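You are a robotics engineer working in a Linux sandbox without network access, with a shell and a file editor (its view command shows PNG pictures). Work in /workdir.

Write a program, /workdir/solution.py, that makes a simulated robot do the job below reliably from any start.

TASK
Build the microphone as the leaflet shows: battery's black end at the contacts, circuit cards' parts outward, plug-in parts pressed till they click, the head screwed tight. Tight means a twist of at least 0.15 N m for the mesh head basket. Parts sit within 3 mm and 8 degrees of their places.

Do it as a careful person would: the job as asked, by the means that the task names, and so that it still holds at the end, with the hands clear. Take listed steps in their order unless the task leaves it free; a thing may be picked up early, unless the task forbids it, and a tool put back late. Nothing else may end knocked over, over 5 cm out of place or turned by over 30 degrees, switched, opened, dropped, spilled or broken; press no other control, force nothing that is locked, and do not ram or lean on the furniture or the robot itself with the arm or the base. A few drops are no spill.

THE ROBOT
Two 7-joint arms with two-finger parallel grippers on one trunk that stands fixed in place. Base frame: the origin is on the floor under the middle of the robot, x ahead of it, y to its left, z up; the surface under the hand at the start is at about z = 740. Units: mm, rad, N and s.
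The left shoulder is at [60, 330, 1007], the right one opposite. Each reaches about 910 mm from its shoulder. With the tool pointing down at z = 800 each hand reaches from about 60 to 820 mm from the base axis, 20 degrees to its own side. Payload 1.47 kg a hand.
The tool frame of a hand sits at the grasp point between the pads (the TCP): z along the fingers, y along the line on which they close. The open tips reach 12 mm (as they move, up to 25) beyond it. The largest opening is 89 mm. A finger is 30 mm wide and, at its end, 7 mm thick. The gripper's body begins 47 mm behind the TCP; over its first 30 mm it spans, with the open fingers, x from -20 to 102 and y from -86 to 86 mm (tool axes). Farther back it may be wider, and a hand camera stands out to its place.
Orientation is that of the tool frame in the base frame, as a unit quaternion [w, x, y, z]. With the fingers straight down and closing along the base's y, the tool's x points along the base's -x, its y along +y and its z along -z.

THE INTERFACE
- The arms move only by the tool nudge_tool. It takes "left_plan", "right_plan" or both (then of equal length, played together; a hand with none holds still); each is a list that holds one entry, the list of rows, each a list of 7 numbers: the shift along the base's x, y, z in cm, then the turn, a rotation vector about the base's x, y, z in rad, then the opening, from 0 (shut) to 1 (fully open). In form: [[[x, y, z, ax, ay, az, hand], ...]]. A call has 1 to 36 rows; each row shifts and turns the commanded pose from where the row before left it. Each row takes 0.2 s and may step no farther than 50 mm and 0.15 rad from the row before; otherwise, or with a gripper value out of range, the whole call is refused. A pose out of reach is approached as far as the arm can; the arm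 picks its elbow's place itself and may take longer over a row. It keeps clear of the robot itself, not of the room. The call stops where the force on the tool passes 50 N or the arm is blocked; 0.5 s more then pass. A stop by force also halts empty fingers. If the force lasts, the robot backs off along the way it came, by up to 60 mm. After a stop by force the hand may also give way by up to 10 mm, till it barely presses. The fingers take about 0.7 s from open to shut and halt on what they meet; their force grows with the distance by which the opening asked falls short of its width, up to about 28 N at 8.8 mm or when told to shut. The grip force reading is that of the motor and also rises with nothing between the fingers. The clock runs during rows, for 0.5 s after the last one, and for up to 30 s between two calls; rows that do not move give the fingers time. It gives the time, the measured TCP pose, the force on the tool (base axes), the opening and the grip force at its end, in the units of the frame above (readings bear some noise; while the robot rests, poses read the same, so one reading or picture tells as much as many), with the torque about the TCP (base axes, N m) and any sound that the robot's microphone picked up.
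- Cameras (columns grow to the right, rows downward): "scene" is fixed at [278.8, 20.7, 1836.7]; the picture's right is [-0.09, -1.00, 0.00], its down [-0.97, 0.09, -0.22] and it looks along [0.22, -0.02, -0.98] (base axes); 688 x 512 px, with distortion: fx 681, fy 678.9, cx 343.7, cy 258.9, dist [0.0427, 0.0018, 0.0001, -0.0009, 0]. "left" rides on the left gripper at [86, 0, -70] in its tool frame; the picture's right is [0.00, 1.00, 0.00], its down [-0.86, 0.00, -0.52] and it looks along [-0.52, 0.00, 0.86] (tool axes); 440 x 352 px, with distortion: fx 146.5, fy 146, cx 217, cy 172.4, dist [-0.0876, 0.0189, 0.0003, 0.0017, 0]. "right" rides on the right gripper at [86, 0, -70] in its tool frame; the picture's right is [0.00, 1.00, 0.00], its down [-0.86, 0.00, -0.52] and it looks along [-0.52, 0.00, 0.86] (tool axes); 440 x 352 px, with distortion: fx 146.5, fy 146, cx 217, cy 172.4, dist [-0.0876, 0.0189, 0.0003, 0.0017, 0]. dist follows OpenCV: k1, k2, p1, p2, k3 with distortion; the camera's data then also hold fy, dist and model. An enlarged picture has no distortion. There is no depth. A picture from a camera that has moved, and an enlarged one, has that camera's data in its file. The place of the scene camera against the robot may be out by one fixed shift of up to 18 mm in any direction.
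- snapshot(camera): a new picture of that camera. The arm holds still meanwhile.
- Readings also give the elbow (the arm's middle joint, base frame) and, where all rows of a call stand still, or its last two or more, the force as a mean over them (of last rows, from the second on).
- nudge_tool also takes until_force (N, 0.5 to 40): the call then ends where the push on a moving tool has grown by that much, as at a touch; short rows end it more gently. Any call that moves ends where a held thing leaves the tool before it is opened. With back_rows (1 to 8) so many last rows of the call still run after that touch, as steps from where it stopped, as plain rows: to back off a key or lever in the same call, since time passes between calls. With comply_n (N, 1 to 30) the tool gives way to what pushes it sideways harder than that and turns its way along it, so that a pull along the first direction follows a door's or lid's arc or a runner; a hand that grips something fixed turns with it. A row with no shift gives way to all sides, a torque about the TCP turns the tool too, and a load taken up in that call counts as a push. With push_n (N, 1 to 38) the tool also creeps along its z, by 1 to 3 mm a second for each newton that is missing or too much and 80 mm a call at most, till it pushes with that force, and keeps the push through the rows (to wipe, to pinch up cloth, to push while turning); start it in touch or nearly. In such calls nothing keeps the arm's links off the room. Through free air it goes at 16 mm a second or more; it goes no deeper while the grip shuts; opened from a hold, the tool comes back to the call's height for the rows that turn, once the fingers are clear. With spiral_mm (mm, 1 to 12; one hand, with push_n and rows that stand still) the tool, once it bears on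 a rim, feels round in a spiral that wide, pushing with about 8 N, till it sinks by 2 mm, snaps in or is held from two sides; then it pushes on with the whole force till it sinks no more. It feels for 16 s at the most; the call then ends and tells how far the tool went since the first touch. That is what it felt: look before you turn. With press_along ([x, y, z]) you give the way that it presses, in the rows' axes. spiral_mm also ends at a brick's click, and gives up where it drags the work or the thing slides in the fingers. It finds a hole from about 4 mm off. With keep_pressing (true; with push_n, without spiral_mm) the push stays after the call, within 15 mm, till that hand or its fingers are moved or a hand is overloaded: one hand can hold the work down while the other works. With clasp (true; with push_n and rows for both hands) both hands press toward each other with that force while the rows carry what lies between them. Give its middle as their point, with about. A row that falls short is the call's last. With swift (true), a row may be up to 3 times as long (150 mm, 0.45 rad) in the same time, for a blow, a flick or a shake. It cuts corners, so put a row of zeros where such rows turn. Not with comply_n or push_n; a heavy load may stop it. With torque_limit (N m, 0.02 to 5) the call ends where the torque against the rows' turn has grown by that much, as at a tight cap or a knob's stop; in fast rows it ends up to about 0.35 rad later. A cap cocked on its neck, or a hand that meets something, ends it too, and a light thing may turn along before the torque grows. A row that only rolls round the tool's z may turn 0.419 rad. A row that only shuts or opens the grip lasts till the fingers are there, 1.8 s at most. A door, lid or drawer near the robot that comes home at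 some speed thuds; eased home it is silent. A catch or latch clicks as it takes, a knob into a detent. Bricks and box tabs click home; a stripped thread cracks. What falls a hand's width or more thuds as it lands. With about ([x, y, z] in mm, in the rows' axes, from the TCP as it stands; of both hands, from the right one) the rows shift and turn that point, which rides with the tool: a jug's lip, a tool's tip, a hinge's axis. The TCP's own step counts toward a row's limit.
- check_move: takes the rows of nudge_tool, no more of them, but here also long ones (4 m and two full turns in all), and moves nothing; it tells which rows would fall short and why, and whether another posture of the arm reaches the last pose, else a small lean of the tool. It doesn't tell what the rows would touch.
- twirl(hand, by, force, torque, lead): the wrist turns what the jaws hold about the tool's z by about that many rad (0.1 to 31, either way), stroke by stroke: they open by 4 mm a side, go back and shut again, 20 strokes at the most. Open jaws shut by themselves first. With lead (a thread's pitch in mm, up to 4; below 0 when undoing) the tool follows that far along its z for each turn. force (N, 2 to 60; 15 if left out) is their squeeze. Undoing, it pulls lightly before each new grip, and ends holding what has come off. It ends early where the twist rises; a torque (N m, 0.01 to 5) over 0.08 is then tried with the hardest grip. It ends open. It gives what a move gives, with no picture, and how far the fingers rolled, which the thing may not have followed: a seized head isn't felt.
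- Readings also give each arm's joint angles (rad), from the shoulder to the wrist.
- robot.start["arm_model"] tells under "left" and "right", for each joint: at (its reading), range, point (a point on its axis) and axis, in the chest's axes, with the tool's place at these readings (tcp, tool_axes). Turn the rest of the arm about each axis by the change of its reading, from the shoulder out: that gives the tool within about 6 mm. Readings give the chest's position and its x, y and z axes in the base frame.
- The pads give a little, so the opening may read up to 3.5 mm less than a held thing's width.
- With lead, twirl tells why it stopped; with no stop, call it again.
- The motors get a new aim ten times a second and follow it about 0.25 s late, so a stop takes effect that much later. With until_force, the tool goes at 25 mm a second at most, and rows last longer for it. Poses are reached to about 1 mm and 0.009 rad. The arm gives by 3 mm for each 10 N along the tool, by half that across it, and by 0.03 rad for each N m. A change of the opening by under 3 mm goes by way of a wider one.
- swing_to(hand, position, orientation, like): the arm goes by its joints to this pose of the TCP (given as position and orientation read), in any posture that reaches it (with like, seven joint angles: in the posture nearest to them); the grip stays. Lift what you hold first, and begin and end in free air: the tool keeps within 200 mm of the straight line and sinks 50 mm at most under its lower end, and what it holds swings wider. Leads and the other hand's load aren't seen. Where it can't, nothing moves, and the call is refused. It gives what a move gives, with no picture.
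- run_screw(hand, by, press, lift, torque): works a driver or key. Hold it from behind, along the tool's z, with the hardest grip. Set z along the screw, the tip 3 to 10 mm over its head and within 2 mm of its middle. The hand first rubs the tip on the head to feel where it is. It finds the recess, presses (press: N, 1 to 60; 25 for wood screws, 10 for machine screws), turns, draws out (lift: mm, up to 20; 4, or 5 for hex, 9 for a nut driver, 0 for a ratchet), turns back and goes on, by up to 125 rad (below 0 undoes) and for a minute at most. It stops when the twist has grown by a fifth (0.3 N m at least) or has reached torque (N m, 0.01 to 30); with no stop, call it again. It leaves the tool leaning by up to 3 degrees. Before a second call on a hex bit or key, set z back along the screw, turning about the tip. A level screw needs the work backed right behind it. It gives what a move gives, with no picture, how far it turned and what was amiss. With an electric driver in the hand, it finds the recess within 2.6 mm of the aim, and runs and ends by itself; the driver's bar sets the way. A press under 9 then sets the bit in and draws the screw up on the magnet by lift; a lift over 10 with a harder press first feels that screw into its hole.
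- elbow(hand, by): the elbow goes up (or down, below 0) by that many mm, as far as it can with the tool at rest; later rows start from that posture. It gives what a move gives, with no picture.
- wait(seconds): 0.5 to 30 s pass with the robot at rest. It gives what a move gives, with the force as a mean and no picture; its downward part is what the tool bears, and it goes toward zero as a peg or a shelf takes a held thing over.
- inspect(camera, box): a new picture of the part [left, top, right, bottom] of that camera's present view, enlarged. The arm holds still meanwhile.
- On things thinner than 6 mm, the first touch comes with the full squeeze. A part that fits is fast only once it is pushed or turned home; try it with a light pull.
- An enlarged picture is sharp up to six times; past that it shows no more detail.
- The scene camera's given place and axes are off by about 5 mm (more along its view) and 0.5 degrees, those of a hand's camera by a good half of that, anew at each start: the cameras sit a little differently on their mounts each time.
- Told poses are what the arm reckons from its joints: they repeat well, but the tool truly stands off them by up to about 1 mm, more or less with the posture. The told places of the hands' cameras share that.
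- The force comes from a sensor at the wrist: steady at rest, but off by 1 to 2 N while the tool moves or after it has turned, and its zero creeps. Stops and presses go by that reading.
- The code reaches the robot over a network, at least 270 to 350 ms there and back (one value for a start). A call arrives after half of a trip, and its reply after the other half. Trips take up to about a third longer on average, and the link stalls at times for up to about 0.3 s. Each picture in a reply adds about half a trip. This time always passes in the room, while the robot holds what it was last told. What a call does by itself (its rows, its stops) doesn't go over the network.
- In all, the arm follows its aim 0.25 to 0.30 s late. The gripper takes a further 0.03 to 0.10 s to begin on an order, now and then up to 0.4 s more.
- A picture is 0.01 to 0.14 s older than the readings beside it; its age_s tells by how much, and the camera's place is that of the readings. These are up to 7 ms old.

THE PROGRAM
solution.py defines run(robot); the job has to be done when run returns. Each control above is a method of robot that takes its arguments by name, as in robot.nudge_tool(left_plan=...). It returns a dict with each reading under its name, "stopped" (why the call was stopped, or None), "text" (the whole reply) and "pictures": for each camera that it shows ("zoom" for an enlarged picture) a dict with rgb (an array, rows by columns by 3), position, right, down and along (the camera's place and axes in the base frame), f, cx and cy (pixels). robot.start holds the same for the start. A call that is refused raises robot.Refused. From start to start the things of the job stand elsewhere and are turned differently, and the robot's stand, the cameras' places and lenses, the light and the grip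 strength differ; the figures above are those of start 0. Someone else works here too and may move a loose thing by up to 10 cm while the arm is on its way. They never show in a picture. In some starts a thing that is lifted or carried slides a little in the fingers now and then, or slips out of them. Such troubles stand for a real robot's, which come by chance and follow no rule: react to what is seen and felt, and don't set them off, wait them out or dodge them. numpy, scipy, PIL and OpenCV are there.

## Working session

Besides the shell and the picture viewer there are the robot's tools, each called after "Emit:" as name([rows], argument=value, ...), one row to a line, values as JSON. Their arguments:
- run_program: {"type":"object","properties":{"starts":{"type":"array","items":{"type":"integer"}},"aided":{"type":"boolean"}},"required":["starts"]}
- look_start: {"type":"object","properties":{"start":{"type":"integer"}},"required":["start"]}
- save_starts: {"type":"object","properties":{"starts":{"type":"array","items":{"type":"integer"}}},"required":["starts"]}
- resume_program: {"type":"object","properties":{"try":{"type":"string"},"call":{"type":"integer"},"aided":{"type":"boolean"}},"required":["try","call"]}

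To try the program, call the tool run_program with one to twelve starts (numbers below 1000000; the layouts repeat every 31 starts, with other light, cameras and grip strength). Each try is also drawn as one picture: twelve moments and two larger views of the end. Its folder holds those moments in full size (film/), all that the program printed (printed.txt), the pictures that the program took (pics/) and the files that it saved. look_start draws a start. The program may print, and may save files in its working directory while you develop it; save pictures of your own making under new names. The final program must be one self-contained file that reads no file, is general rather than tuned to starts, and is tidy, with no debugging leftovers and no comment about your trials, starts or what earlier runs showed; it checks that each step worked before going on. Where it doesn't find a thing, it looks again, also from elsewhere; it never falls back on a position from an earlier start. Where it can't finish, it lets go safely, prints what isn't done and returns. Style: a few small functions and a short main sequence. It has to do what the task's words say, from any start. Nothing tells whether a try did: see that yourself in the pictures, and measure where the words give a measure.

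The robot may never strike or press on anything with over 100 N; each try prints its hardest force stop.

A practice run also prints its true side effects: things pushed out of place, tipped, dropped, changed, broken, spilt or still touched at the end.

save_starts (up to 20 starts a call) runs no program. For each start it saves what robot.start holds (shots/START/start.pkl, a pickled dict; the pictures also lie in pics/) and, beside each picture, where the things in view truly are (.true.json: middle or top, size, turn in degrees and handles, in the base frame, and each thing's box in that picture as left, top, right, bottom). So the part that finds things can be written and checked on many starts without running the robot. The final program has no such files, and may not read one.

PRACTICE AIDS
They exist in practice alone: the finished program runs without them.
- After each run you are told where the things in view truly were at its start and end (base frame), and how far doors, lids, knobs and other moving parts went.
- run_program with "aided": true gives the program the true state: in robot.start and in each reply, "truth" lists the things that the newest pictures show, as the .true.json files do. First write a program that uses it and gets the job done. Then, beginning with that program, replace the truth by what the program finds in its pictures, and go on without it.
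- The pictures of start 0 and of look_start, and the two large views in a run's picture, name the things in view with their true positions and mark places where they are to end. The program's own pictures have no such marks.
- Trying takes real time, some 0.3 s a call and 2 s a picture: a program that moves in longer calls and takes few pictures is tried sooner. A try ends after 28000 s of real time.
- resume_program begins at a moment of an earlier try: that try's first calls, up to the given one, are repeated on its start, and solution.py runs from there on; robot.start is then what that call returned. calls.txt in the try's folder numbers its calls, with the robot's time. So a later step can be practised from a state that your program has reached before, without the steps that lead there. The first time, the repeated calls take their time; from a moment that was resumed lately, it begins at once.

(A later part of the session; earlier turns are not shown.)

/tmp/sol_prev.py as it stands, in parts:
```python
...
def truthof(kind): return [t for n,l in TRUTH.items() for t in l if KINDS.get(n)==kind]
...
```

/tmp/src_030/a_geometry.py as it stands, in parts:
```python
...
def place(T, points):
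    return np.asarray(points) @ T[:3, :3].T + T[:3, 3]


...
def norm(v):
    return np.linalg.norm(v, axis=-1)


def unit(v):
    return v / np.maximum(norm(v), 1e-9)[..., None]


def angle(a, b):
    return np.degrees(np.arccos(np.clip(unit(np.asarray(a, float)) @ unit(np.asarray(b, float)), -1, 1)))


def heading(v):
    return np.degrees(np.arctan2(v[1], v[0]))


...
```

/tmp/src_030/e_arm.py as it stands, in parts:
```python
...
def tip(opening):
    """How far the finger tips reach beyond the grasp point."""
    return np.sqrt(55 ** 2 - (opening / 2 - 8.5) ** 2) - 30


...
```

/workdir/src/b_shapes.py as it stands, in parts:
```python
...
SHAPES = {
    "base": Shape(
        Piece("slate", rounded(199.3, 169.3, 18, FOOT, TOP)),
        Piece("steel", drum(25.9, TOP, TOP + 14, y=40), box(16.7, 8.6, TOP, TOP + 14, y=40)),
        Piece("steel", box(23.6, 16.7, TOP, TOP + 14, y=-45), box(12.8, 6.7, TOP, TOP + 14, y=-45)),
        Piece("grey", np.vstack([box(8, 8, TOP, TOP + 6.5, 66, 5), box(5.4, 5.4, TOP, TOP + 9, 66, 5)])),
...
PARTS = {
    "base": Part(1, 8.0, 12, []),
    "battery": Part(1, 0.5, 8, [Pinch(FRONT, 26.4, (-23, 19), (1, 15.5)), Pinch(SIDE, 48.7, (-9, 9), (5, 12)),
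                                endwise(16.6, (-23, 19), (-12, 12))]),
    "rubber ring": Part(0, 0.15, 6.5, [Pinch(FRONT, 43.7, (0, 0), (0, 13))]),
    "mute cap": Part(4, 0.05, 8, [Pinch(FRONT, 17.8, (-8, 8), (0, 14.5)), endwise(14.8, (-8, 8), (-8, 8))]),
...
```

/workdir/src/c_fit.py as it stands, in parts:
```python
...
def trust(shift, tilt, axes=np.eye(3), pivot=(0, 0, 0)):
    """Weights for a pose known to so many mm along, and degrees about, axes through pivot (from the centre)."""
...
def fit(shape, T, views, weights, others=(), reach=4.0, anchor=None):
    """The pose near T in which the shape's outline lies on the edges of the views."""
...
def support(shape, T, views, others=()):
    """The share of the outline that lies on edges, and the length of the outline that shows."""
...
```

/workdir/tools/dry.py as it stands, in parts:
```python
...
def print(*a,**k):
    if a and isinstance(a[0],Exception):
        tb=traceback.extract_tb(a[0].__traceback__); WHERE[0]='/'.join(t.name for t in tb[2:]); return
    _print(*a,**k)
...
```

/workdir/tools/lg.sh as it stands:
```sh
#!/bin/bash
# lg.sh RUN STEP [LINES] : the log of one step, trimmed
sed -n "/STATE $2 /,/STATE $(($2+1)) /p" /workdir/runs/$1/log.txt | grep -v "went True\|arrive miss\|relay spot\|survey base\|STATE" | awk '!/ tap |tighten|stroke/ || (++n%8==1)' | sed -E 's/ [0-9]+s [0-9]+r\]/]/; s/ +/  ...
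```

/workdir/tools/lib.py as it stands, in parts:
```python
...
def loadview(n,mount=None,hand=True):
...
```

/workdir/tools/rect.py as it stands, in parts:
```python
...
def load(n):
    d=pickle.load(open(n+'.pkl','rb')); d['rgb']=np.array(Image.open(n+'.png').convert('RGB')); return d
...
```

```bash
cd /workdir; W=180 tools/lg.sh 033_start35 0 30;  W=180 tools/lg.sh 033_start35 9 70
```

```text
[87] ===== battery left 1.0 26.4 [ 0. -9.69 10.76] lean 15 slope 15 46.4
[93] examine battery ['3891/0.72', '3891/0.72'] 6 sup 0.76 (575.9,158.1,749.2) yaw -165.8 z(-0.000,0.003,1.00) [-1.02 -0.08 0.5 0.42 -0.47 -0.47]
[97] at part [1.09 0.53 0.89] [-0.1 0.1 0. ]
[102] hold [0.31 0.79 0.79] 26.5 [2.53 0.04 1.82 0.06 0.05 0.05]
[109] hold [0.79 0.79 0.8 ] 26.5 [ 0. -0. -0.12 0.13 0.22 0.09]
[109] refit base [0.76 0.78] [ 0.07 -0.42 -0.51 0.16 -0.12 0.09] [-0.44 -0.33 -0.04] (549.4,-60.1,748.1) yaw -90.1 z(-0.002,-0.004,1.00)
[114]  {'until_force': 2.5} {'stopped': 'row 6 (left hand): touch
[114] tap 1 height 1.9 [0.21 0.13] [ 0.1 -0.2 0.8]
[116]  {'until_force': 2.5} {'stopped': 'row 6 (left hand): touch
[118]  {'until_force': 2.5} {'stopped': 'row 4 (left hand): touch
[120]  {'until_force': 2.5} {'stopped': 'row 5 (left hand): touch
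[122]  {'until_force': 2.5} {'stopped': 'row 6 (left hand): touch
[124]  {'until_force': 2.5} {'stopped': 'row 4 (left hand): touch
[126]  {'until_force': 2.5} {'stopped': 'row 6 (left hand): touch
[128]  {'until_force': 2.5} {'stopped': 'row 4 (left hand): touch
[130]  {'until_force': 2.5} {'stopped': 'row 6 (left hand): touch
[130] tap 9 height 1.9 [1.05 0.06] [ 0.1 -0.2 0.7]
[132]  {'until_force': 2.5} {'stopped': 'row 6 (left hand): touch
[134]  {'until_force': 2.5} {'stopped': 'row 4 (left hand): touch
[136]  {'until_force': 2.5} {'stopped': 'row 6 (left hand): touch
[138]  {'until_force': 2.5} {'stopped': 'row 6 (left hand): touch
[140]  {'until_force': 2.5} {'stopped': 'row 6 (left hand): touch
[142]  {'until_force': 2.5} {'stopped': 'row 4 (left hand): touch
[144]  {'until_force': 2.5} {'stopped': 'row 6 (left hand): touch
[146]  {'until_force': 2.5} {'stopped': 'row 5 (left hand): touch
[146] tap 17 height 1.9 [1.49 0.28] [-0.1 0.2 0.2]
[148]  {'until_force': 2.5} {'stopped': 'row 6 (left hand): touch
[150]  {'until_force': 2.5} {'stopped': 'row 5 (left hand): touch
[152]  {'until_force': 2.5} {'stopped': 'row 8 (left hand): touch
[154]  {'until_force': 2.5} {'stopped': 'row 5 (left hand): touch
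[542] ===== deck left 1.0 43 [ 0. -1.42 6.46] lean 15 slope 14 63
[547] examine deck ['7586/0.82', '7586/0.82'] 6 sup 0.77 (384.1,79.2,747.9) yaw -14.6 z(-0.004,-0.002,1.00) [-0.49 -0.8 -0.85 -0.35 0.06 -0.49]
[549] at part [ 0.53 -1.12 -0.75] [0.2 0.1 0.2]
[553] hold [0.67 0.76 0.77] 43.5 [ 1.1 0.02 -0.81 -0.05 1.15 0.05]
[560] hold [0.72 0.72 0.79] 43.5 [ 0.04 -0.04 -0.07 0.09 0.77 -0.05]
[560] refit base [0.59 0.65] [ 0.35 0.22 -1.08 -0.1 -0.15 -0.03] [ 0.09 -0.07 0.28] (550.3,-59.5,747.6) yaw -89.9 z(-0.002,-0.000,1.00)
[564]  {'until_force': 2.5} {'stopped': 'row 5 (left hand): touch
[564] tap 1 height 1.8 [0.13 0.45] [0. 0.2 0.2]
[566]  {'until_force': 2.5} {'stopped': 'row 4 (left hand): touch
[568]  {'until_force': 2.5} {'stopped': 'row 6 (left hand): touch
[570]  {'until_force': 2.5} {'stopped': 'row 6 (left hand): touch
[572]  {'until_force': 2.5} {'stopped': 'row 6 (left hand): touch
[574]  {'until_force': 2.5} {'stopped': 'row 6 (left hand): touch
[576]  {'until_force': 2.5} {'stopped': 'row 6 (left hand): touch
[578]  {'until_force': 2.5} {'stopped': 'row 4 (left hand): touch
[580]  {'until_force': 2.5} {'stopped': 'row 6 (left hand): touch
[580] tap 9 height 1.6 [ 0.89 -0.29] [ 0. -0.2 0.4]
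[582]  {'until_force': 2.5} {'stopped': 'row 6 (left hand): touch
[584]  {'until_force': 2.5} {'stopped': 'row 6 (left hand): touch
[586]  {'until_force': 2.5} {'stopped': 'row 6 (left hand): touch
[588]  {'until_force': 2.5} {'stopped': 'row 7 (left hand): touch
[590]  {'until_force': 2.5} {'stopped': 'row 6 (left hand): touch
[592]  {'until_force': 2.5} {'stopped': 'row 6 (left hand): touch
[594]  {'until_force': 2.5} {'stopped': 'row 4 (left hand): touch
[596]  {'until_force': 2.5} {'stopped': 'row 7 (left hand): touch
[596] tap 17 height 1.5 [1.1 1.13] [0. 0.1 0.3]
[598]  {'until_force': 2.5} {'stopped': 'row 6 (left hand): touch
[600]  {'until_force': 2.5} {'stopped': 'row 6 (left hand): touch
[602]  {'until_force': 2.5} {'stopped': 'row 7 (left hand): touch
[604]  {'until_force': 2.5} {'stopped': 'row 6 (left hand): touch
[606]  {'until_force': 2.5} {'stopped': 'row 6 (left hand): touch
[608]  {'until_force': 2.5} {'stopped': 'row 6 (left hand): touch
[610]  {'until_force': 2.5} {'stopped': 'row 4 (left hand): touch
[612]  {'until_force': 2.5} {'stopped': 'row 5 (left hand): touch
[612] tap 25 height 1.5 [1.27 1.91] [-0.2 0.2 0.1]
[614]  {'until_force': 4} {'stopped': 'row 3 (left hand): touch
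[614] touch: left 9.7 of 8.0 [0.4 0. 0.2]
[616]  {'push_n': 14.0, 'press_along': [0, 0, -1], 'spiral_mm': 3} {'stopped': 'row 8 (left hand): it sank and bears again, or is held from two sides; the comm', 'the left tool wen
[616] push 14 {'spiral_mm': 3} [ 0. -0.2 0.6]
[617] push 14 {} [-4.4 2.8 12.5]
[618] push 22 {} [-8.5 5.9 21.4]
[619] push 30 {} [-12.3 8.8 29. ]
[620] push 4 {} [ 0. -0.7 2.9]
[620] pushed: left 4.0 [] [ 0. -0.7 2.9] [-7.2 -2.17 3.96 1.11 -2.55 1.54]
[622] SETBACK the deck does not go in
[630] hold [0.34 0.63 0.66] 42.8 [ 1.9 0.05 -3.32 0.03 14.64 -0.02]
[630] refit base [0.52 0.6 ] [-0.58 0.18 1. 0.1 0.28 -0.04] [ 0.04 -0.17 -0.84] (549.8,-59.5,747.8) yaw -90.0 z(0.003,-0.002,1.00)
[634]  {'until_force': 2.5} {'stopped': 'row 6 (left hand): touch
[636]  {'until_force': 2.5} {'stopped': 'row 6 (left hand): touch
[638]  {'until_force': 2.5} {'stopped': 'row 5 (left hand): touch
[640]  {'until_force': 2.5} {'stopped': 'row 6 (left hand): touch
[642]  {'until_force': 2.5} {'stopped': 'row 6 (left hand): touch
[644]  {'until_force': 2.5} {'stopped': 'row 6 (left hand): touch
[646]  {'until_force': 2.5} {'stopped': 'row 6 (left hand): touch
[648]  {'until_force': 2.5} {'stopped': 'row 6 (left hand): touch
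[648] tap 8 height 2.1 [-0.42 -0.66] [0.1 0. 0.6]
[650]  {'until_force': 2.5} {'stopped': 'row 6 (left hand): touch
[652]  {'until_force': 2.5} {'stopped': 'row 6 (left hand): touch
[654]  {'until_force': 2.5} {'stopped': 'row 6 (left hand): touch
[656]  {'until_force': 2.5} {'stopped': 'row 6 (left hand): touch
[658]  {'until_force': 2.5} {'stopped': 'row 6 (left hand): touch
[660]  {'until_force': 2.5} {'stopped': 'row 6 (left hand): touch
[662]  {'until_force': 2.5} {'stopped': 'row 6 (left hand): touch
[664]  {'until_force': 2.5} {'stopped': 'row 7 (left hand): touch
[664] tap 16 height 2.1 [ 0.1 -1.26] [0. 0. 0.2]
[666]  {'until_force': 2.5} {'stopped': 'row 6 (left hand): touch
[668]  {'until_force': 2.5} {'stopped': 'row 6 (left hand): touch
[670]  {'until_force': 2.5} {'stopped': 'row 6 (left hand): touch
[672]  {'until_force': 2.5} {'stopped': 'row 6 (left hand): touch
[674]  {'until_force': 2.5} {'stopped': 'row 6 (left hand): touch
```

```bash
cd /workdir; sed -i 's/grep -v "went True/grep -v "until_force.: 2.5\\|went True/' tools/lg.sh; W=170 tools/lg.sh 033_start35 0 40 | tail -n +10;  W=170 tools/lg.sh 033_start35 9 90 | tail -n +18; grep -h "SEATED\|=====" runs/033_start35/log.txt | sed -E 's/ [0-9]+s [0-9]+r\]/]/; s/ +/ /g' | cut -c1-100
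```

```text
[162] tap 25 height 2.1 [1.59 1.01] [ 0. -0.3 0.2]
[164]  {'until_force': 4} {'stopped': 'row 3 (left hand): touch
[164] touch: left 7.8 of 6.0 [0.4 0.2 0. ]
[166]  {'push_n': 10.0, 'press_along': [0, 0, -1], 'spiral_mm': 3} {'the left tool went since the first touch': [0.8, -1.8, -3.4]}
[166] push 10 {'spiral_mm': 3} [1.4 3. 8.4]
[166] pushed: left 4.3 [] [1.4 3. 8.4] [-0.02 0.02 10.35 -0.37 0.78 0.26]
[168] SETBACK the battery does not go in
[175] hold [0.72 0.79 0.79] 26.5 [-0.3 -0.04 0.53 0.13 -2. -0.05]
[175] refit base [0.65 0.74] [-0.11 0.66 -0.91 0.04 -0.13 -0.13] [-0.81 -0.19 -0.16] (548.5,-59.7,747.1) yaw -90.1 z(-0.005,-0.005,1.00)
[193] tap 8 height 1.4 [-0.24 -1.87] [-0.1 0.1 -0.3]
[209] tap 16 height 0.8 [-0.01 -2.35] [ 0.2 -0.3 0.3]
[225] tap 24 height 1.4 [-0.57 -2.61] [ 0. -0.3 0.3]
[229]  {'until_force': 4} {'stopped': 'row 3 (left hand): touch
[229] touch: left 6.5 of 6.0 [ 0.2 0. -0.2]
[231]  {'push_n': 10.0, 'press_along': [0, 0, -1], 'spiral_mm': 3} {'stopped': 'row 8 (left hand): it sank and bears again, or is held from two sides; the comm', 'the lef
[231] push 10 {'spiral_mm': 3} [-0.2 0.1 0.7]
[231] pushed: left -4.2 [] [-0.2 0.1 0.7] [ 4.55 0.12 1.85 -0.14 -1.57 0.56]
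[235] SEAT battery [0.67 0.64 0.31 0.66 0.56 0.66 0.66 0.66 0.68 0.66 0.66] [ 3.47 0.02 2.97 0.02 -0.8 0.48] TRUE off [1.35 0. 1.55] yaw 1 tilt 0 foot 25
[236] SEATED battery TRUE off [1.35 0. 1.55] yaw 1 tilt 0 foot 25
[620] push 4 {} [ 0. -0.7 2.9]
[620] pushed: left 4.0 [] [ 0. -0.7 2.9] [-7.2 -2.17 3.96 1.11 -2.55 1.54]
[622] SETBACK the deck does not go in
[630] hold [0.34 0.63 0.66] 42.8 [ 1.9 0.05 -3.32 0.03 14.64 -0.02]
[630] refit base [0.52 0.6 ] [-0.58 0.18 1. 0.1 0.28 -0.04] [ 0.04 -0.17 -0.84] (549.8,-59.5,747.8) yaw -90.0 z(0.003,-0.002,1.00)
[648] tap 8 height 2.1 [-0.42 -0.66] [0.1 0. 0.6]
[664] tap 16 height 2.1 [ 0.1 -1.26] [0. 0. 0.2]
[680] tap 24 height 1.9 [ 0.39 -1.96] [-0.1 0. 0.4]
[684]  {'until_force': 4} {'stopped': 'row 3 (left hand): touch
[684] touch: left 10.1 of 8.0 [ 0.2 -0.2 0.5]
[686]  {'push_n': 14.0, 'press_along': [0, 0, -1], 'spiral_mm': 3} {'the left tool went since the first touch': [0.8, -3.2, 0.0]}
[686] push 14 {'spiral_mm': 3} [1.9 1.8 6.6]
[686] pushed: left 9.9 [] [1.9 1.8 6.6] [ 0.47 -0.79 9.92 -0.27 -0.31 -0.58]
[688] SETBACK the deck does not go in
[696] hold [0.72 0.73 0.75] 42.8 [-0.09 -0.03 0.03 0.01 -0.22 -0.07]
[696] refit base [0.58 0.66] [ 0.36 -0.64 1.54 -0.11 -0.06 -0.04] [-0.08 -0.05 -0.43] (550.1,-60.1,748.9) yaw -89.9 z(0.002,0.000,1.00)
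[712] tap 7 height 1.2 [-1.01 1.26] [0.3 0.1 0.3]
[728] tap 15 height 0.8 [-1.39 1.01] [-0.1 0.2 0.3]
[744] tap 23 height 0.9 [-1.38 1.26] [-0.1 0.2 0.3]
[750]  {'until_force': 4} {'stopped': 'row 3 (left hand): touch
[750] touch: left 8.8 of 8.0 [-0.2 0. 0.4]
[752]  {'push_n': 14.0, 'press_along': [0, 0, -1], 'spiral_mm': 3} {'the left tool went since the first touch': [0.1, -3.3, 0.0]}
[752] push 14 {'spiral_mm': 3} [2.6 1.1 6.8]
[752] pushed: left 8.9 [] [2.6 1.1 6.8] [-0.04 -1.21 8.85 -0.07 -0.66 -0.52]
[754] SETBACK the deck does not go in
[754] ===== relay deck 0.3 slope 1
[757] hold [0.2 0.66 0.69] 42.8 [ 0.19 -0.01 6.6 -0.01 0.26 -0.02]
[758]  {'until_force': 4} {'stopped': 'row 5 (left hand): touch
[758] set down deck 0.4534541479897598 (408.0,119.7,749.5) yaw 0.3 z(-0.004,0.002,1.00)
[760] ===== deck left 1.0 43 [-1.42 0. 6.46] lean 15 slope 15 63
[765] examine deck ['5922/0.70', '5922/0.70'] 6 sup 0.69 (407.9,120.4,748.3) yaw 12.8 z(-0.006,-0.000,1.00) [-0.1 0.63 -0.39 0.04 -0.34 12.48]
[765] ===== deck left 1.0 43 [-5.28 0. 7.49] lean 15 slope 15 63
[769] examine deck ['5410/0.65', '5410/0.65'] 6 sup 0.62 (407.2,120.2,747.7) yaw 12.9 z(-0.005,-0.004,1.00) [-0.7 -0.22 -0.61 0.21 0.07 0.06]
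[772] at part [ 0.29 0.28 -0.2 ] [0.1 0. 0. ]
[776] hold [0.64 0.77 0.8 ] 42.8 [ 0.68 0.02 -1.33 0.09 -0.26 0.05]
[783] hold [0.71 0.73 0.74] 42.8 [ 0.1 -0.04 -0.11 0.04 0.06 0.06]
[783] refit base [0.68 0.71] [-0.01 0.28 -0.52 0.11 -0.05 -0.01] [-0.1 -0.12 -0.33] (550.0,-60.0,748.1) yaw -90.0 z(0.002,-0.002,1.00)
[790] touch: left 2.2 of 8.0 [-0.8 0.6 3.3]
[791]  {'until_force': 3} {'stopped': 'row 3 (left hand): touch
[792] push 7 {} [-1.3 2. 5.6]
[792] pushed: left 1.0 ['snap'] [-1.3 2. 5.6] [ 0.18 0.32 0.97 0.12 -0.14 0.27]
[795] SEATED deck TRUE off [ 0. -0. 1.6] yaw 1 tilt 0 foot 131
[87] ===== battery left 1.0 26.4 [ 0. -9.69 10.76] lean 15 slope 15 46.4
[236] SEATED battery TRUE off [1.35 0. 1.55] yaw 1 tilt 0 foot 25
[236] ===== rubber ring left 1.1 43.7 [0. 0. 4.] lean 0 slope 0 63.7
[269] SEATED rubber ring TRUE off [ 0. -0. 1.5] yaw -35 tilt 0 foot 25
[269] ===== mute cap right 0.6 17.8 [ 0. -0.02 7.32] lean 15 slope 14 37.8
[307] SEATED mute cap TRUE off [0. 0. 1.65] yaw 0 tilt 0 foot 27
[307] ===== gain knob right 1.2 25.3 [0. 0. 3.] lean 0 slope 1 45.3
[341] SEATED gain knob TRUE off [0. 0. 1.15] yaw 11 tilt 0 foot 28
[341] ===== battery cover left 0.5 40.6 [0. 0. 5.] lean 0 slope 1 60.6
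[378] SEATED battery cover TRUE off [0. 0. 1.35] yaw 0 tilt 0 foot 25
[378] ===== frame left 1.1 16 [-2.7 0. 61.92] lean 15 slope 15 36
[413] SEATED frame TRUE off [ 0. -0. 1.] yaw -0 tilt 0 foot 27
[413] ===== card left 1.0 2 [ 5.05 -0. 54.68] lean 15 slope 15 22
[451] SEATED card TRUE off [-0.02 1. 0.7 ] yaw 1 tilt 0 foot 65
[451] ===== card left 1.0 2 [-5.05 0. 54.68] lean 15 slope 15 22
[504] SEATED card TRUE off [ 1.02 -0. 0.7 ] yaw 1 tilt 0 foot 65
[504] ===== tube left 0.6 48 [ 0. 4.7 33.92] lean 15 slope 15 68
[542] SEATED tube TRUE off [0. 1. 0.8] yaw 9 tilt 0 foot 59
[542] ===== deck left 1.0 43 [ 0. -1.42 6.46] lean 15 slope 14 63
[754] ===== relay deck 0.3 slope 1
[760] ===== deck left 1.0 43 [-1.42 0. 6.46] lean 15 slope 15 63
[765] ===== deck left 1.0 43 [-5.28 0. 7.49] lean 15 slope 15 63
[795] SEATED deck TRUE off [ 0. -0. 1.6] yaw 1 tilt 0 foot 131
[795] ===== saddle left 1.0 17.8 [ 0. 0. 17.5] lean 0 slope 0 37.8
[827] SEATED saddle TRUE off [ 0. -0. 1.55] yaw 0 tilt 0 foot 137
[827] ===== capsule left 3.2 29.9 [ 0. 1.5 25.1] lean 90 slope 1 49.9
[855] SEATED capsule TRUE off [ 0. -0. 1.02] yaw 0 tilt 0 foot 155
[855] ===== brass ring right 2.5 51.6 [0. 0. 2.] lean 0 slope 0 71.6
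[888] SEATED brass ring TRUE off [ 1. -0. 1.05] yaw -15 tilt 0 foot 135
[888] ===== basket right 0.2 50.8 [ 0. 0. 20.] lean 0 slope 0 70.8
[919] SEATED basket TRUE off [ 0. -0. 5.65] yaw -21 tilt 0 foot 148
[973] ===== pop filter right 1.3 7.6 [ -4.06 -11.15 64.13] lean 45 slope 45 27.6
[1008] SEATED pop filter TRUE off [0. 0. 1.08] yaw -1 tilt 0 foot 27
```

```bash
cd /workdir; export OMP_NUM_THREADS=1 OPENBLAS_NUM_THREADS=1; cat > /tmp/holds.py <<'E'
__name__='x'
import sys; sys.argv=['x']
exec(open('/workdir/tools/det.py').read())
fs=sorted(glob.glob('runs/02[478]*/hold_*.pkl')+glob.glob('runs/03[23]*/hold_*.pkl'),key=lambda f:(f.split('/')[1],int(f.split('_')[-1][:-4])))
rows=[]
for f in fs:
    d=pickle.load(open(f,'rb')); s=SHAPES[d['kind']]; TRUTH.clear(); TRUTH.update(d['truth'])
    ts=truthof(d['kind'])
    if not ts or 'T0' not in d: continue
    c=place(d['T'],s.centre); c0=place(d['T0'],s.centre); t=min(ts,key=lambda t:norm(c-t['centre']))
    tool=d['tool']
    if norm(tool[:3,3]-t['centre'])>130: continue
    closing=tool[:3,1]; level=unit(np.cross(closing,Z+.01*X)); A=np.c_[level,closing,np.cross(level,closing)]
    est=(c-c0)@A; err=(c-t['centre'])@A; n=PARTS[d['kind']].turns
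    dy=(heading(d['T'][:3,0])-t['yaw']+180/n)%(360/n)-180/n if n and t['tilt']<30 else 0
    dt=angle(d['T'][:3,2],Z)-t['tilt']
    rows.append((d['kind'],*err))
    if norm(est)>1.8 or abs(dy)>3 or abs(err[0])>2.2: print(f[5:-4],d['kind'],'est',est.round(1),'err',err.round(1),'dyaw %.0f dtilt %.0f'%(dy,dt),'slope %.0f'%angle(tool[:3,2],-Z))
for k in PARTS:
    a=np.array([r[1:] for r in rows if r[0]==k])
    if len(a): print(k,len(a),np.median(a,0).round(1),(1.5*np.median(np.abs(a-np.median(a,0)),0)).round(1))
E
python3 /tmp/holds.py
```

```text
024_start1/hold_335 card est [-0.   0.  -0.1] err [-3.3  0.2  0.5] dyaw -0 dtilt -4 slope 15
024_start2/hold_737 pop filter est [-1.9  0.6  0. ] err [-1.3 -0.7  0.4] dyaw -0 dtilt 2 slope 16
027_start10/hold_212 mute cap est [-0.3  0.  -0.9] err [-2.7 -0.5  1.4] dyaw 0 dtilt -1 slope 16
027_start11/hold_454 capsule est [-0.1  0.  -0. ] err [ 2.3  0.1 -0.5] dyaw 0 dtilt -0 slope 29
027_start13/hold_162 battery est [0.7 0.  1.3] err [-1.3 -1.1 -0.1] dyaw -3 dtilt 1 slope 20
027_start13/hold_164 battery est [-0.1  0.1  0. ] err [-0.9 -1.3  0.6] dyaw -4 dtilt -2 slope 26
027_start13/hold_334 battery cover est [-1.3 -0.4 -1.6] err [-1.3 -0.8  1.3] dyaw -0 dtilt 1 slope 1
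027_start13/hold_380 battery cover est [-0.7 -0.4  0.9] err [-2.6  1.3 -7.9] dyaw 1 dtilt -3 slope 27
027_start13/hold_384 battery cover est [-0.2  0.1 -0. ] err [ 6.6  0.1 -0.8] dyaw 0 dtilt 31 slope 30
027_start13/hold_843 capsule est [ 0.2 -0.1  0.3] err [-2.1 -1.  -1.3] dyaw 11 dtilt -10 slope 56
027_start17/hold_180 mute cap est [-0.1 -0.  -0.3] err [-2.5 -0.5 -1.7] dyaw 0 dtilt -2 slope 10
028_start12/hold_600 capsule est [-0.3 -0.   0.3] err [  2.4  -0.3 -14.2] dyaw 0 dtilt -6 slope 89
028_start3/hold_419 deck est [-0.3  0.1 -0. ] err [0.7 0.3 0.7] dyaw 3 dtilt 1 slope 15
028_start3/hold_426 deck est [-1.   0.2 -1.1] err [-2.4  1.4  5.7] dyaw 6 dtilt -1 slope 13
028_start4/hold_372 card est [0.2 0.1 0. ] err [-2.7 -0.7 -1.9] dyaw 0 dtilt -7 slope 15
032_start24/hold_135 card est [0.2 0.1 0. ] err [ 2.3 -1.3 -0.4] dyaw -1 dtilt 0 slope 31
033_start31/hold_136 rubber ring est [-0.7 -0.   2. ] err [0.1 0.2 0.1] dyaw 0 dtilt 1 slope 20
033_start35/hold_102 battery est [-2.   0.  -2.4] err [-1.4  0.7  1.3] dyaw 0 dtilt 0 slope 15
033_start35/hold_175 battery est [ 0.4 -0.  -0.4] err [-2.7 -0.   0.1] dyaw -0 dtilt -5 slope 16
033_start35/hold_560 deck est [ 0.  -0.   0.1] err [-0.6  0.2  0.3] dyaw -6 dtilt 1 slope 14
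033_start35/hold_630 deck est [-1.   0.   3.7] err [-1.   0.5 -0.3] dyaw -13 dtilt 1 slope 14
033_start35/hold_696 deck est [ 0.1 -0.  -0. ] err [-0.8  1.1  1. ] dyaw -13 dtilt -1 slope 1
033_start35/hold_757 deck est [-0.  -0.  -6.6] err [-1.2  0.3 -0.3] dyaw -13 dtilt -1 slope 1
033_start35/hold_996 pop filter est [ 0.4  0.  -3.2] err [ 1.7 -0.6 -0.2] dyaw 1 dtilt 1 slope 44
033_start36/hold_307 battery cover est [ 0.9  0.1 -2.1] err [ 0.3 -0.5 -1.1] dyaw -0 dtilt -1 slope 15
033_start36/hold_397 card est [ 0.1 -0.4  0.2] err [2.8 0.8 8.7] dyaw 3 dtilt 1 slope 20
033_start36/hold_421 card est [ 5.7  0.4 16.6] err [ 4.3 -1.  24.4] dyaw -0 dtilt 17 slope 40
033_start36/hold_429 card est [-0.   0.1 -0. ] err [11.2 -1.7 21.6] dyaw 1 dtilt -20 slope 19
033_start36/hold_751 capsule est [ 1.7  0.  12.6] err [0.6 0.7 2. ] dyaw -0 dtilt -10 slope 60
033_start36/hold_981 pop filter est [-0.  -0.1 -0.2] err [-0.3  0.7  0.4] dyaw 5 dtilt -1 slope 59
033_start52/hold_557 capsule est [-1.8  0.  -1. ] err [-1.   0.4  1. ] dyaw 0 dtilt -1 slope 14
033_start55/hold_493 saddle est [-4.3 -0.1  7.6] err [-4.7 -0.4  7.7] dyaw -2 dtilt 42 slope 1
033_start55/hold_496 saddle est [ 7.9  0.2 -2.5] err [-2.2 -0.2 -0.3] dyaw 0 dtilt 0 slope 42
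033_start55/hold_696 pop filter est [ 0.5 -0.1  0.3] err [2.8 0.6 0.2] dyaw -1 dtilt 1 slope 60
033_start55/hold_705 pop filter est [0.  0.2 0.1] err [ 3.7 -0.6  0. ] dyaw -1 dtilt -0 slope 61
battery 59 [ 0.2 -0.   0. ] [0.6 0.5 0.9]
rubber ring 40 [ 0.2 -0.2 -0.3] [0.5 0.6 0.8]
mute cap 43 [-0.1 -0.  -0.1] [0.8 0.5 0.7]
gain knob 36 [ 0.4  0.1 -0.3] [0.5 0.5 0.5]
battery cover 48 [ 0.3 -0.1 -0.6] [0.6 0.5 0.7]
frame 46 [ 0.1  0.2 -0.1] [0.5 0.4 0.7]
card 85 [-0.1 -0.  -0.3] [0.8 0.6 0.7]
tube 38 [ 0.3 -0.1 -0.5] [0.5 0.5 0.5]
deck 41 [-0.1  0.1 -0.2] [0.6 0.6 0.6]
saddle 38 [ 0.   0.  -0.2] [0.6 0.5 0.7]
capsule 48 [0.4 0.1 0. ] [0.6 0.6 0.9]
brass ring 34 [-0.1  0.1 -0.1] [0.3 0.4 0.5]
basket 34 [-0.3 -0.1  0.4] [0.6 0.4 0.4]
pop filter 38 [ 0.6 -0.   0.2] [1.2 0.6 0.4]
```

```bash
cd /workdir; export OMP_NUM_THREADS=1 OPENBLAS_NUM_THREADS=1; cat > /tmp/holds2.py <<'E'
__name__='x'
import sys; sys.argv=['x']
exec(open('/workdir/tools/det.py').read())
fs=sorted(glob.glob('runs/02[78]*/hold_*.pkl')+glob.glob('runs/03[23]*/hold_*.pkl'),key=lambda f:(f.split('/')[1],int(f.split('_')[-1][:-4])))
rows=[]
for f in fs:
    d=pickle.load(open(f,'rb')); s=SHAPES[d['kind']]; TRUTH.clear(); TRUTH.update(d['truth']); n=PARTS[d['kind']].turns
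    ts=truthof(d['kind'])
    if not ts or 'T0' not in d or d['kind'] not in('deck','frame','pop filter','capsule'): continue
    c=place(d['T'],s.centre); t=min(ts,key=lambda t:norm(c-t['centre'])); tool=d['tool']
    if norm(tool[:3,3]-t['centre'])>130 or t['tilt']>20: continue
    v=loadview(f[:-4]); closing=tool[:3,1]; level=unit(np.cross(closing,Z+.01*X)); A=np.c_[level,closing,np.cross(level,closing)]
    held=place(tool,(tip(d['opening'])-6)*Z); dy=lambda T:(heading(T[:3,0])-t['yaw']+180/n)%(360/n)-180/n
    def fitted(T,shift,tilt,reach):
        T=fit(s,T,[v],trust(shift,tilt,A,held-place(T,s.centre)),reach=reach); return T
    a=fitted(d['T0'],(.4,.3,.5),(.6,1.5,.6),2.); b=fitted(d['T0'],(.4,.3,.5),(.6,1.5,4),2.); k=fitted(d['T1'],(1,.3,2),5,8.); r=fitted(d['T1'],(.4,.3,.5),(.6,1.5,8),4.)
    rows.append((d['kind'],dy(a),dy(b),dy(k),dy(r)))
    if max(map(abs,rows[-1][1:]))>3: print(f[5:-4],d['kind'],np.round(rows[-1][1:],1),[round(support(s,T,[v])[0],2) for T in(a,b,k,r)],round(support(s,a,[v])[1]))
for k in PARTS:
    a=np.array([r[1:] for r in rows if r[0]==k])
    if len(a): print(k,len(a),np.percentile(np.abs(a),[50,90],axis=0).round(1).tolist())
E
python3 /tmp/holds2.py; W=150 tools/lg.sh 033_start36 11 40
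```

```text
027_start13/hold_843 capsule [11.  10.7 -0.3 -0.6] [0.46, 0.46, 0.81, 0.78] 192
027_start17/hold_687 pop filter [-0.1  1.6  4.4  5.2] [0.44, 0.45, 0.52, 0.53] 239
028_start14/hold_440 deck [ 0.1 -1.   2.1  3.9] [0.74, 0.74, 0.78, 0.78] 433
028_start14/hold_447 deck [-0.  -1.6 -1.9 -3.6] [0.74, 0.73, 0.77, 0.77] 433
028_start14/hold_651 pop filter [0.8 1.2 2.8 3.1] [0.59, 0.59, 0.62, 0.62] 239
028_start14/hold_660 pop filter [1.6 3.5 3.6 4. ] [0.58, 0.59, 0.65, 0.63] 241
028_start3/hold_419 deck [3.4 0.6 0.6 0.5] [0.72, 0.76, 0.78, 0.78] 539
028_start3/hold_426 deck [6.1 4.5 0.9 0.8] [0.54, 0.54, 0.8, 0.8] 539
028_start4/hold_687 pop filter [0.7 1.6 2.8 3.1] [0.58, 0.58, 0.57, 0.58] 239
028_start4/hold_697 pop filter [1.1 3.1 2.8 2.8] [0.6, 0.66, 0.66, 0.67] 239
033_start31/hold_634 pop filter [-1.1 -2.2 -3.2 -2.9] [0.56, 0.57, 0.56, 0.57] 241
033_start35/hold_560 deck [-5.8 -0.3 -0.2 -0.1] [0.72, 0.78, 0.78, 0.78] 550
033_start35/hold_630 deck [-13.1 -14.2  -8.4 -10.1] [0.3, 0.3, 0.66, 0.64] 538
033_start35/hold_696 deck [-12.8  -9.1  -6.   -1. ] [0.72, 0.74, 0.75, 0.78] 466
033_start35/hold_757 deck [-12.8 -13.6  -3.8  -1.5] [0.13, 0.14, 0.69, 0.7] 462
033_start35/hold_986 pop filter [-1.4 -2.8 -3.  -3. ] [0.59, 0.6, 0.6, 0.6] 236
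033_start36/hold_981 pop filter [5.5 3.1 2.3 2.4] [0.62, 0.66, 0.68, 0.67] 234
033_start55/hold_696 pop filter [-1.  -0.9 -7.6 -0.8] [0.7, 0.7, 0.77, 0.7] 238
033_start55/hold_705 pop filter [-1.  -0.9 -7.3 -4.4] [0.62, 0.62, 0.7, 0.64] 243
frame 31 [[0.4, 0.4, 0.4, 0.4], [0.6, 0.6, 0.6, 0.6]]
deck 37 [[0.4, 0.4, 0.4, 0.4], [5.9, 2.9, 2.2, 2.2]]
capsule 22 [[0.5, 0.3, 0.3, 0.3], [1.5, 1.5, 0.9, 0.8]]
pop filter 30 [[1.0, 1.2, 1.7, 1.4], [1.6, 2.8, 3.7, 3.2]]
[663] ===== capsule right 5.3 29.9 [ 0. 3.04 17.62] lean 60 slope 30 49.9
[668] examine capsule ['2535/0.73', '2535/0.73'] 6 sup 0.79 (725.2,-17.2,754.2) yaw -79.6 z(-0.983,-0.181,0.01) [-0.26 0.31 0.64 -0.11 -0.1 -0.29]
[673] at part [0.47 0.02 0.65] [-0.1 0.1 0. ]
[677] hold [0.67 0.7 0.71] 30.0 [ 0.12 -0. 0.08 -0.13 -0.31 0.1 ]
[684] hold [0.7 0.49 0.57] 29.6 [ 0.48 0.06 0.11 -0.15 0.5 0.02]
[684] refit base [0.45 0.7 ] [ 0.63 0.61 -1.39 -0.1 -0.09 0.07] [-0.06 -0.2 0.22] (728.2,-161.5,747.1) yaw 176.0 z(0.001,0.004,1.00)
[691] tap 1 height 2.3 [-0.88 -0.51] [0. 0.1 1. ]
[707] tap 9 height 2.0 [1.38 0.02] [0.7 0. 0.8]
[723] tap 17 height 1.9 [1.65 0.77] [ 0. -0.1 0.8]
[736]  {'until_force': 4} {'stopped': 'row 2 (right hand): touch
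[736] touch: left 3.0 of 7.0 [-0.5 -0.5 1.4]
[737] push 7 {} [-0.9 -1.6 6.8]
[738] push 14 {} [-2.3 -2. 13.6]
[739] push 22 {} [-2.8 -2.1 20.8]
[740] short [-0.7 -1.2 9.5 -0.01 0. 0. ] [-0.36 0.87 0.36 1.24 0.84 1.27 -1.99]
[740] push 30 {} [-5.4 -2.7 28.9]
[741] push 4 {} [3. 0.5 3.8]
[741] pushed: left -8.2 [] [3. 0.5 3.8] [ 3.93 0.46 -8.18 0.24 -0.41 -0.35]
[743] SETBACK the capsule does not go in
[751] hold [0.39 0.74 0.76] 29.3 [10. 0.04 -7.78 0.12 -0.98 -0.15]
[751] refit base [0.59 0.81] [ 0.17 -0.85 2.55 -0.02 0.03 0.1 ] [-0.07 0.16 -0.28] (728.3,-162.2,749.4) yaw 176.1 z(0.002,0.004,1.00)
[751] SETBACK the capsule has shifted in the fingers
[751] ===== put away capsule
[754]  {'until_force': 4} {'stopped': 'row 8 (right hand): touch
[794] survey capsule 0.64 basket 0.42 (BAD e7 t0)
[794] ===== capsule right 7.5 29.9 [ 0. -5.79 19.57] lean 45 slope 45 49.9
[800] examine capsule ['3153/0.79', '3153/0.79'] 6 sup 0.81 (499.2,-15.7,753.0) yaw 170.5 z(-0.166,-0.986,0.00) [-0.75 0.59 -0.54 0.1 0.16 -0.05]
[803] at part [ 1.03 -0.24 0.55] [ 0. -0.2 -0.1]
[807] hold [0.84 0.84 0.84] 30.0 [-0.06 -0. -0.05 -0.05 -0.37 0.04]
[814] hold [0.84 0.86 0.86] 30.0 [ 0.09 0.05 0.04 -0.1 -0.15 -0.02]
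[814] refit base [0.53 0.76] [ 0.08 0.4 0.7 0.24 -0.11 -0.06] [-0.06 0.33 -0.55] (728.3,-161.5,749.5) yaw 176.0 z(-0.000,0.001,1.00)
[821] touch: left 0.2 of 7.0 [0. 0. 1.2]
[822]  {'until_force': 3} {'stopped': 'row 3 (right hand): touch
[823] push 7 {} [-1.9 0.6 6.8]
[823] pushed: left -0.9 ['snap'] [-1.9 0.6 6.8] [-0.23 0.74 -0.86 0.27 0.06 0.34]
[826] SEATED capsule TRUE off [-0.21 -0.1 1.02] yaw 0 tilt 0 foot 155
```

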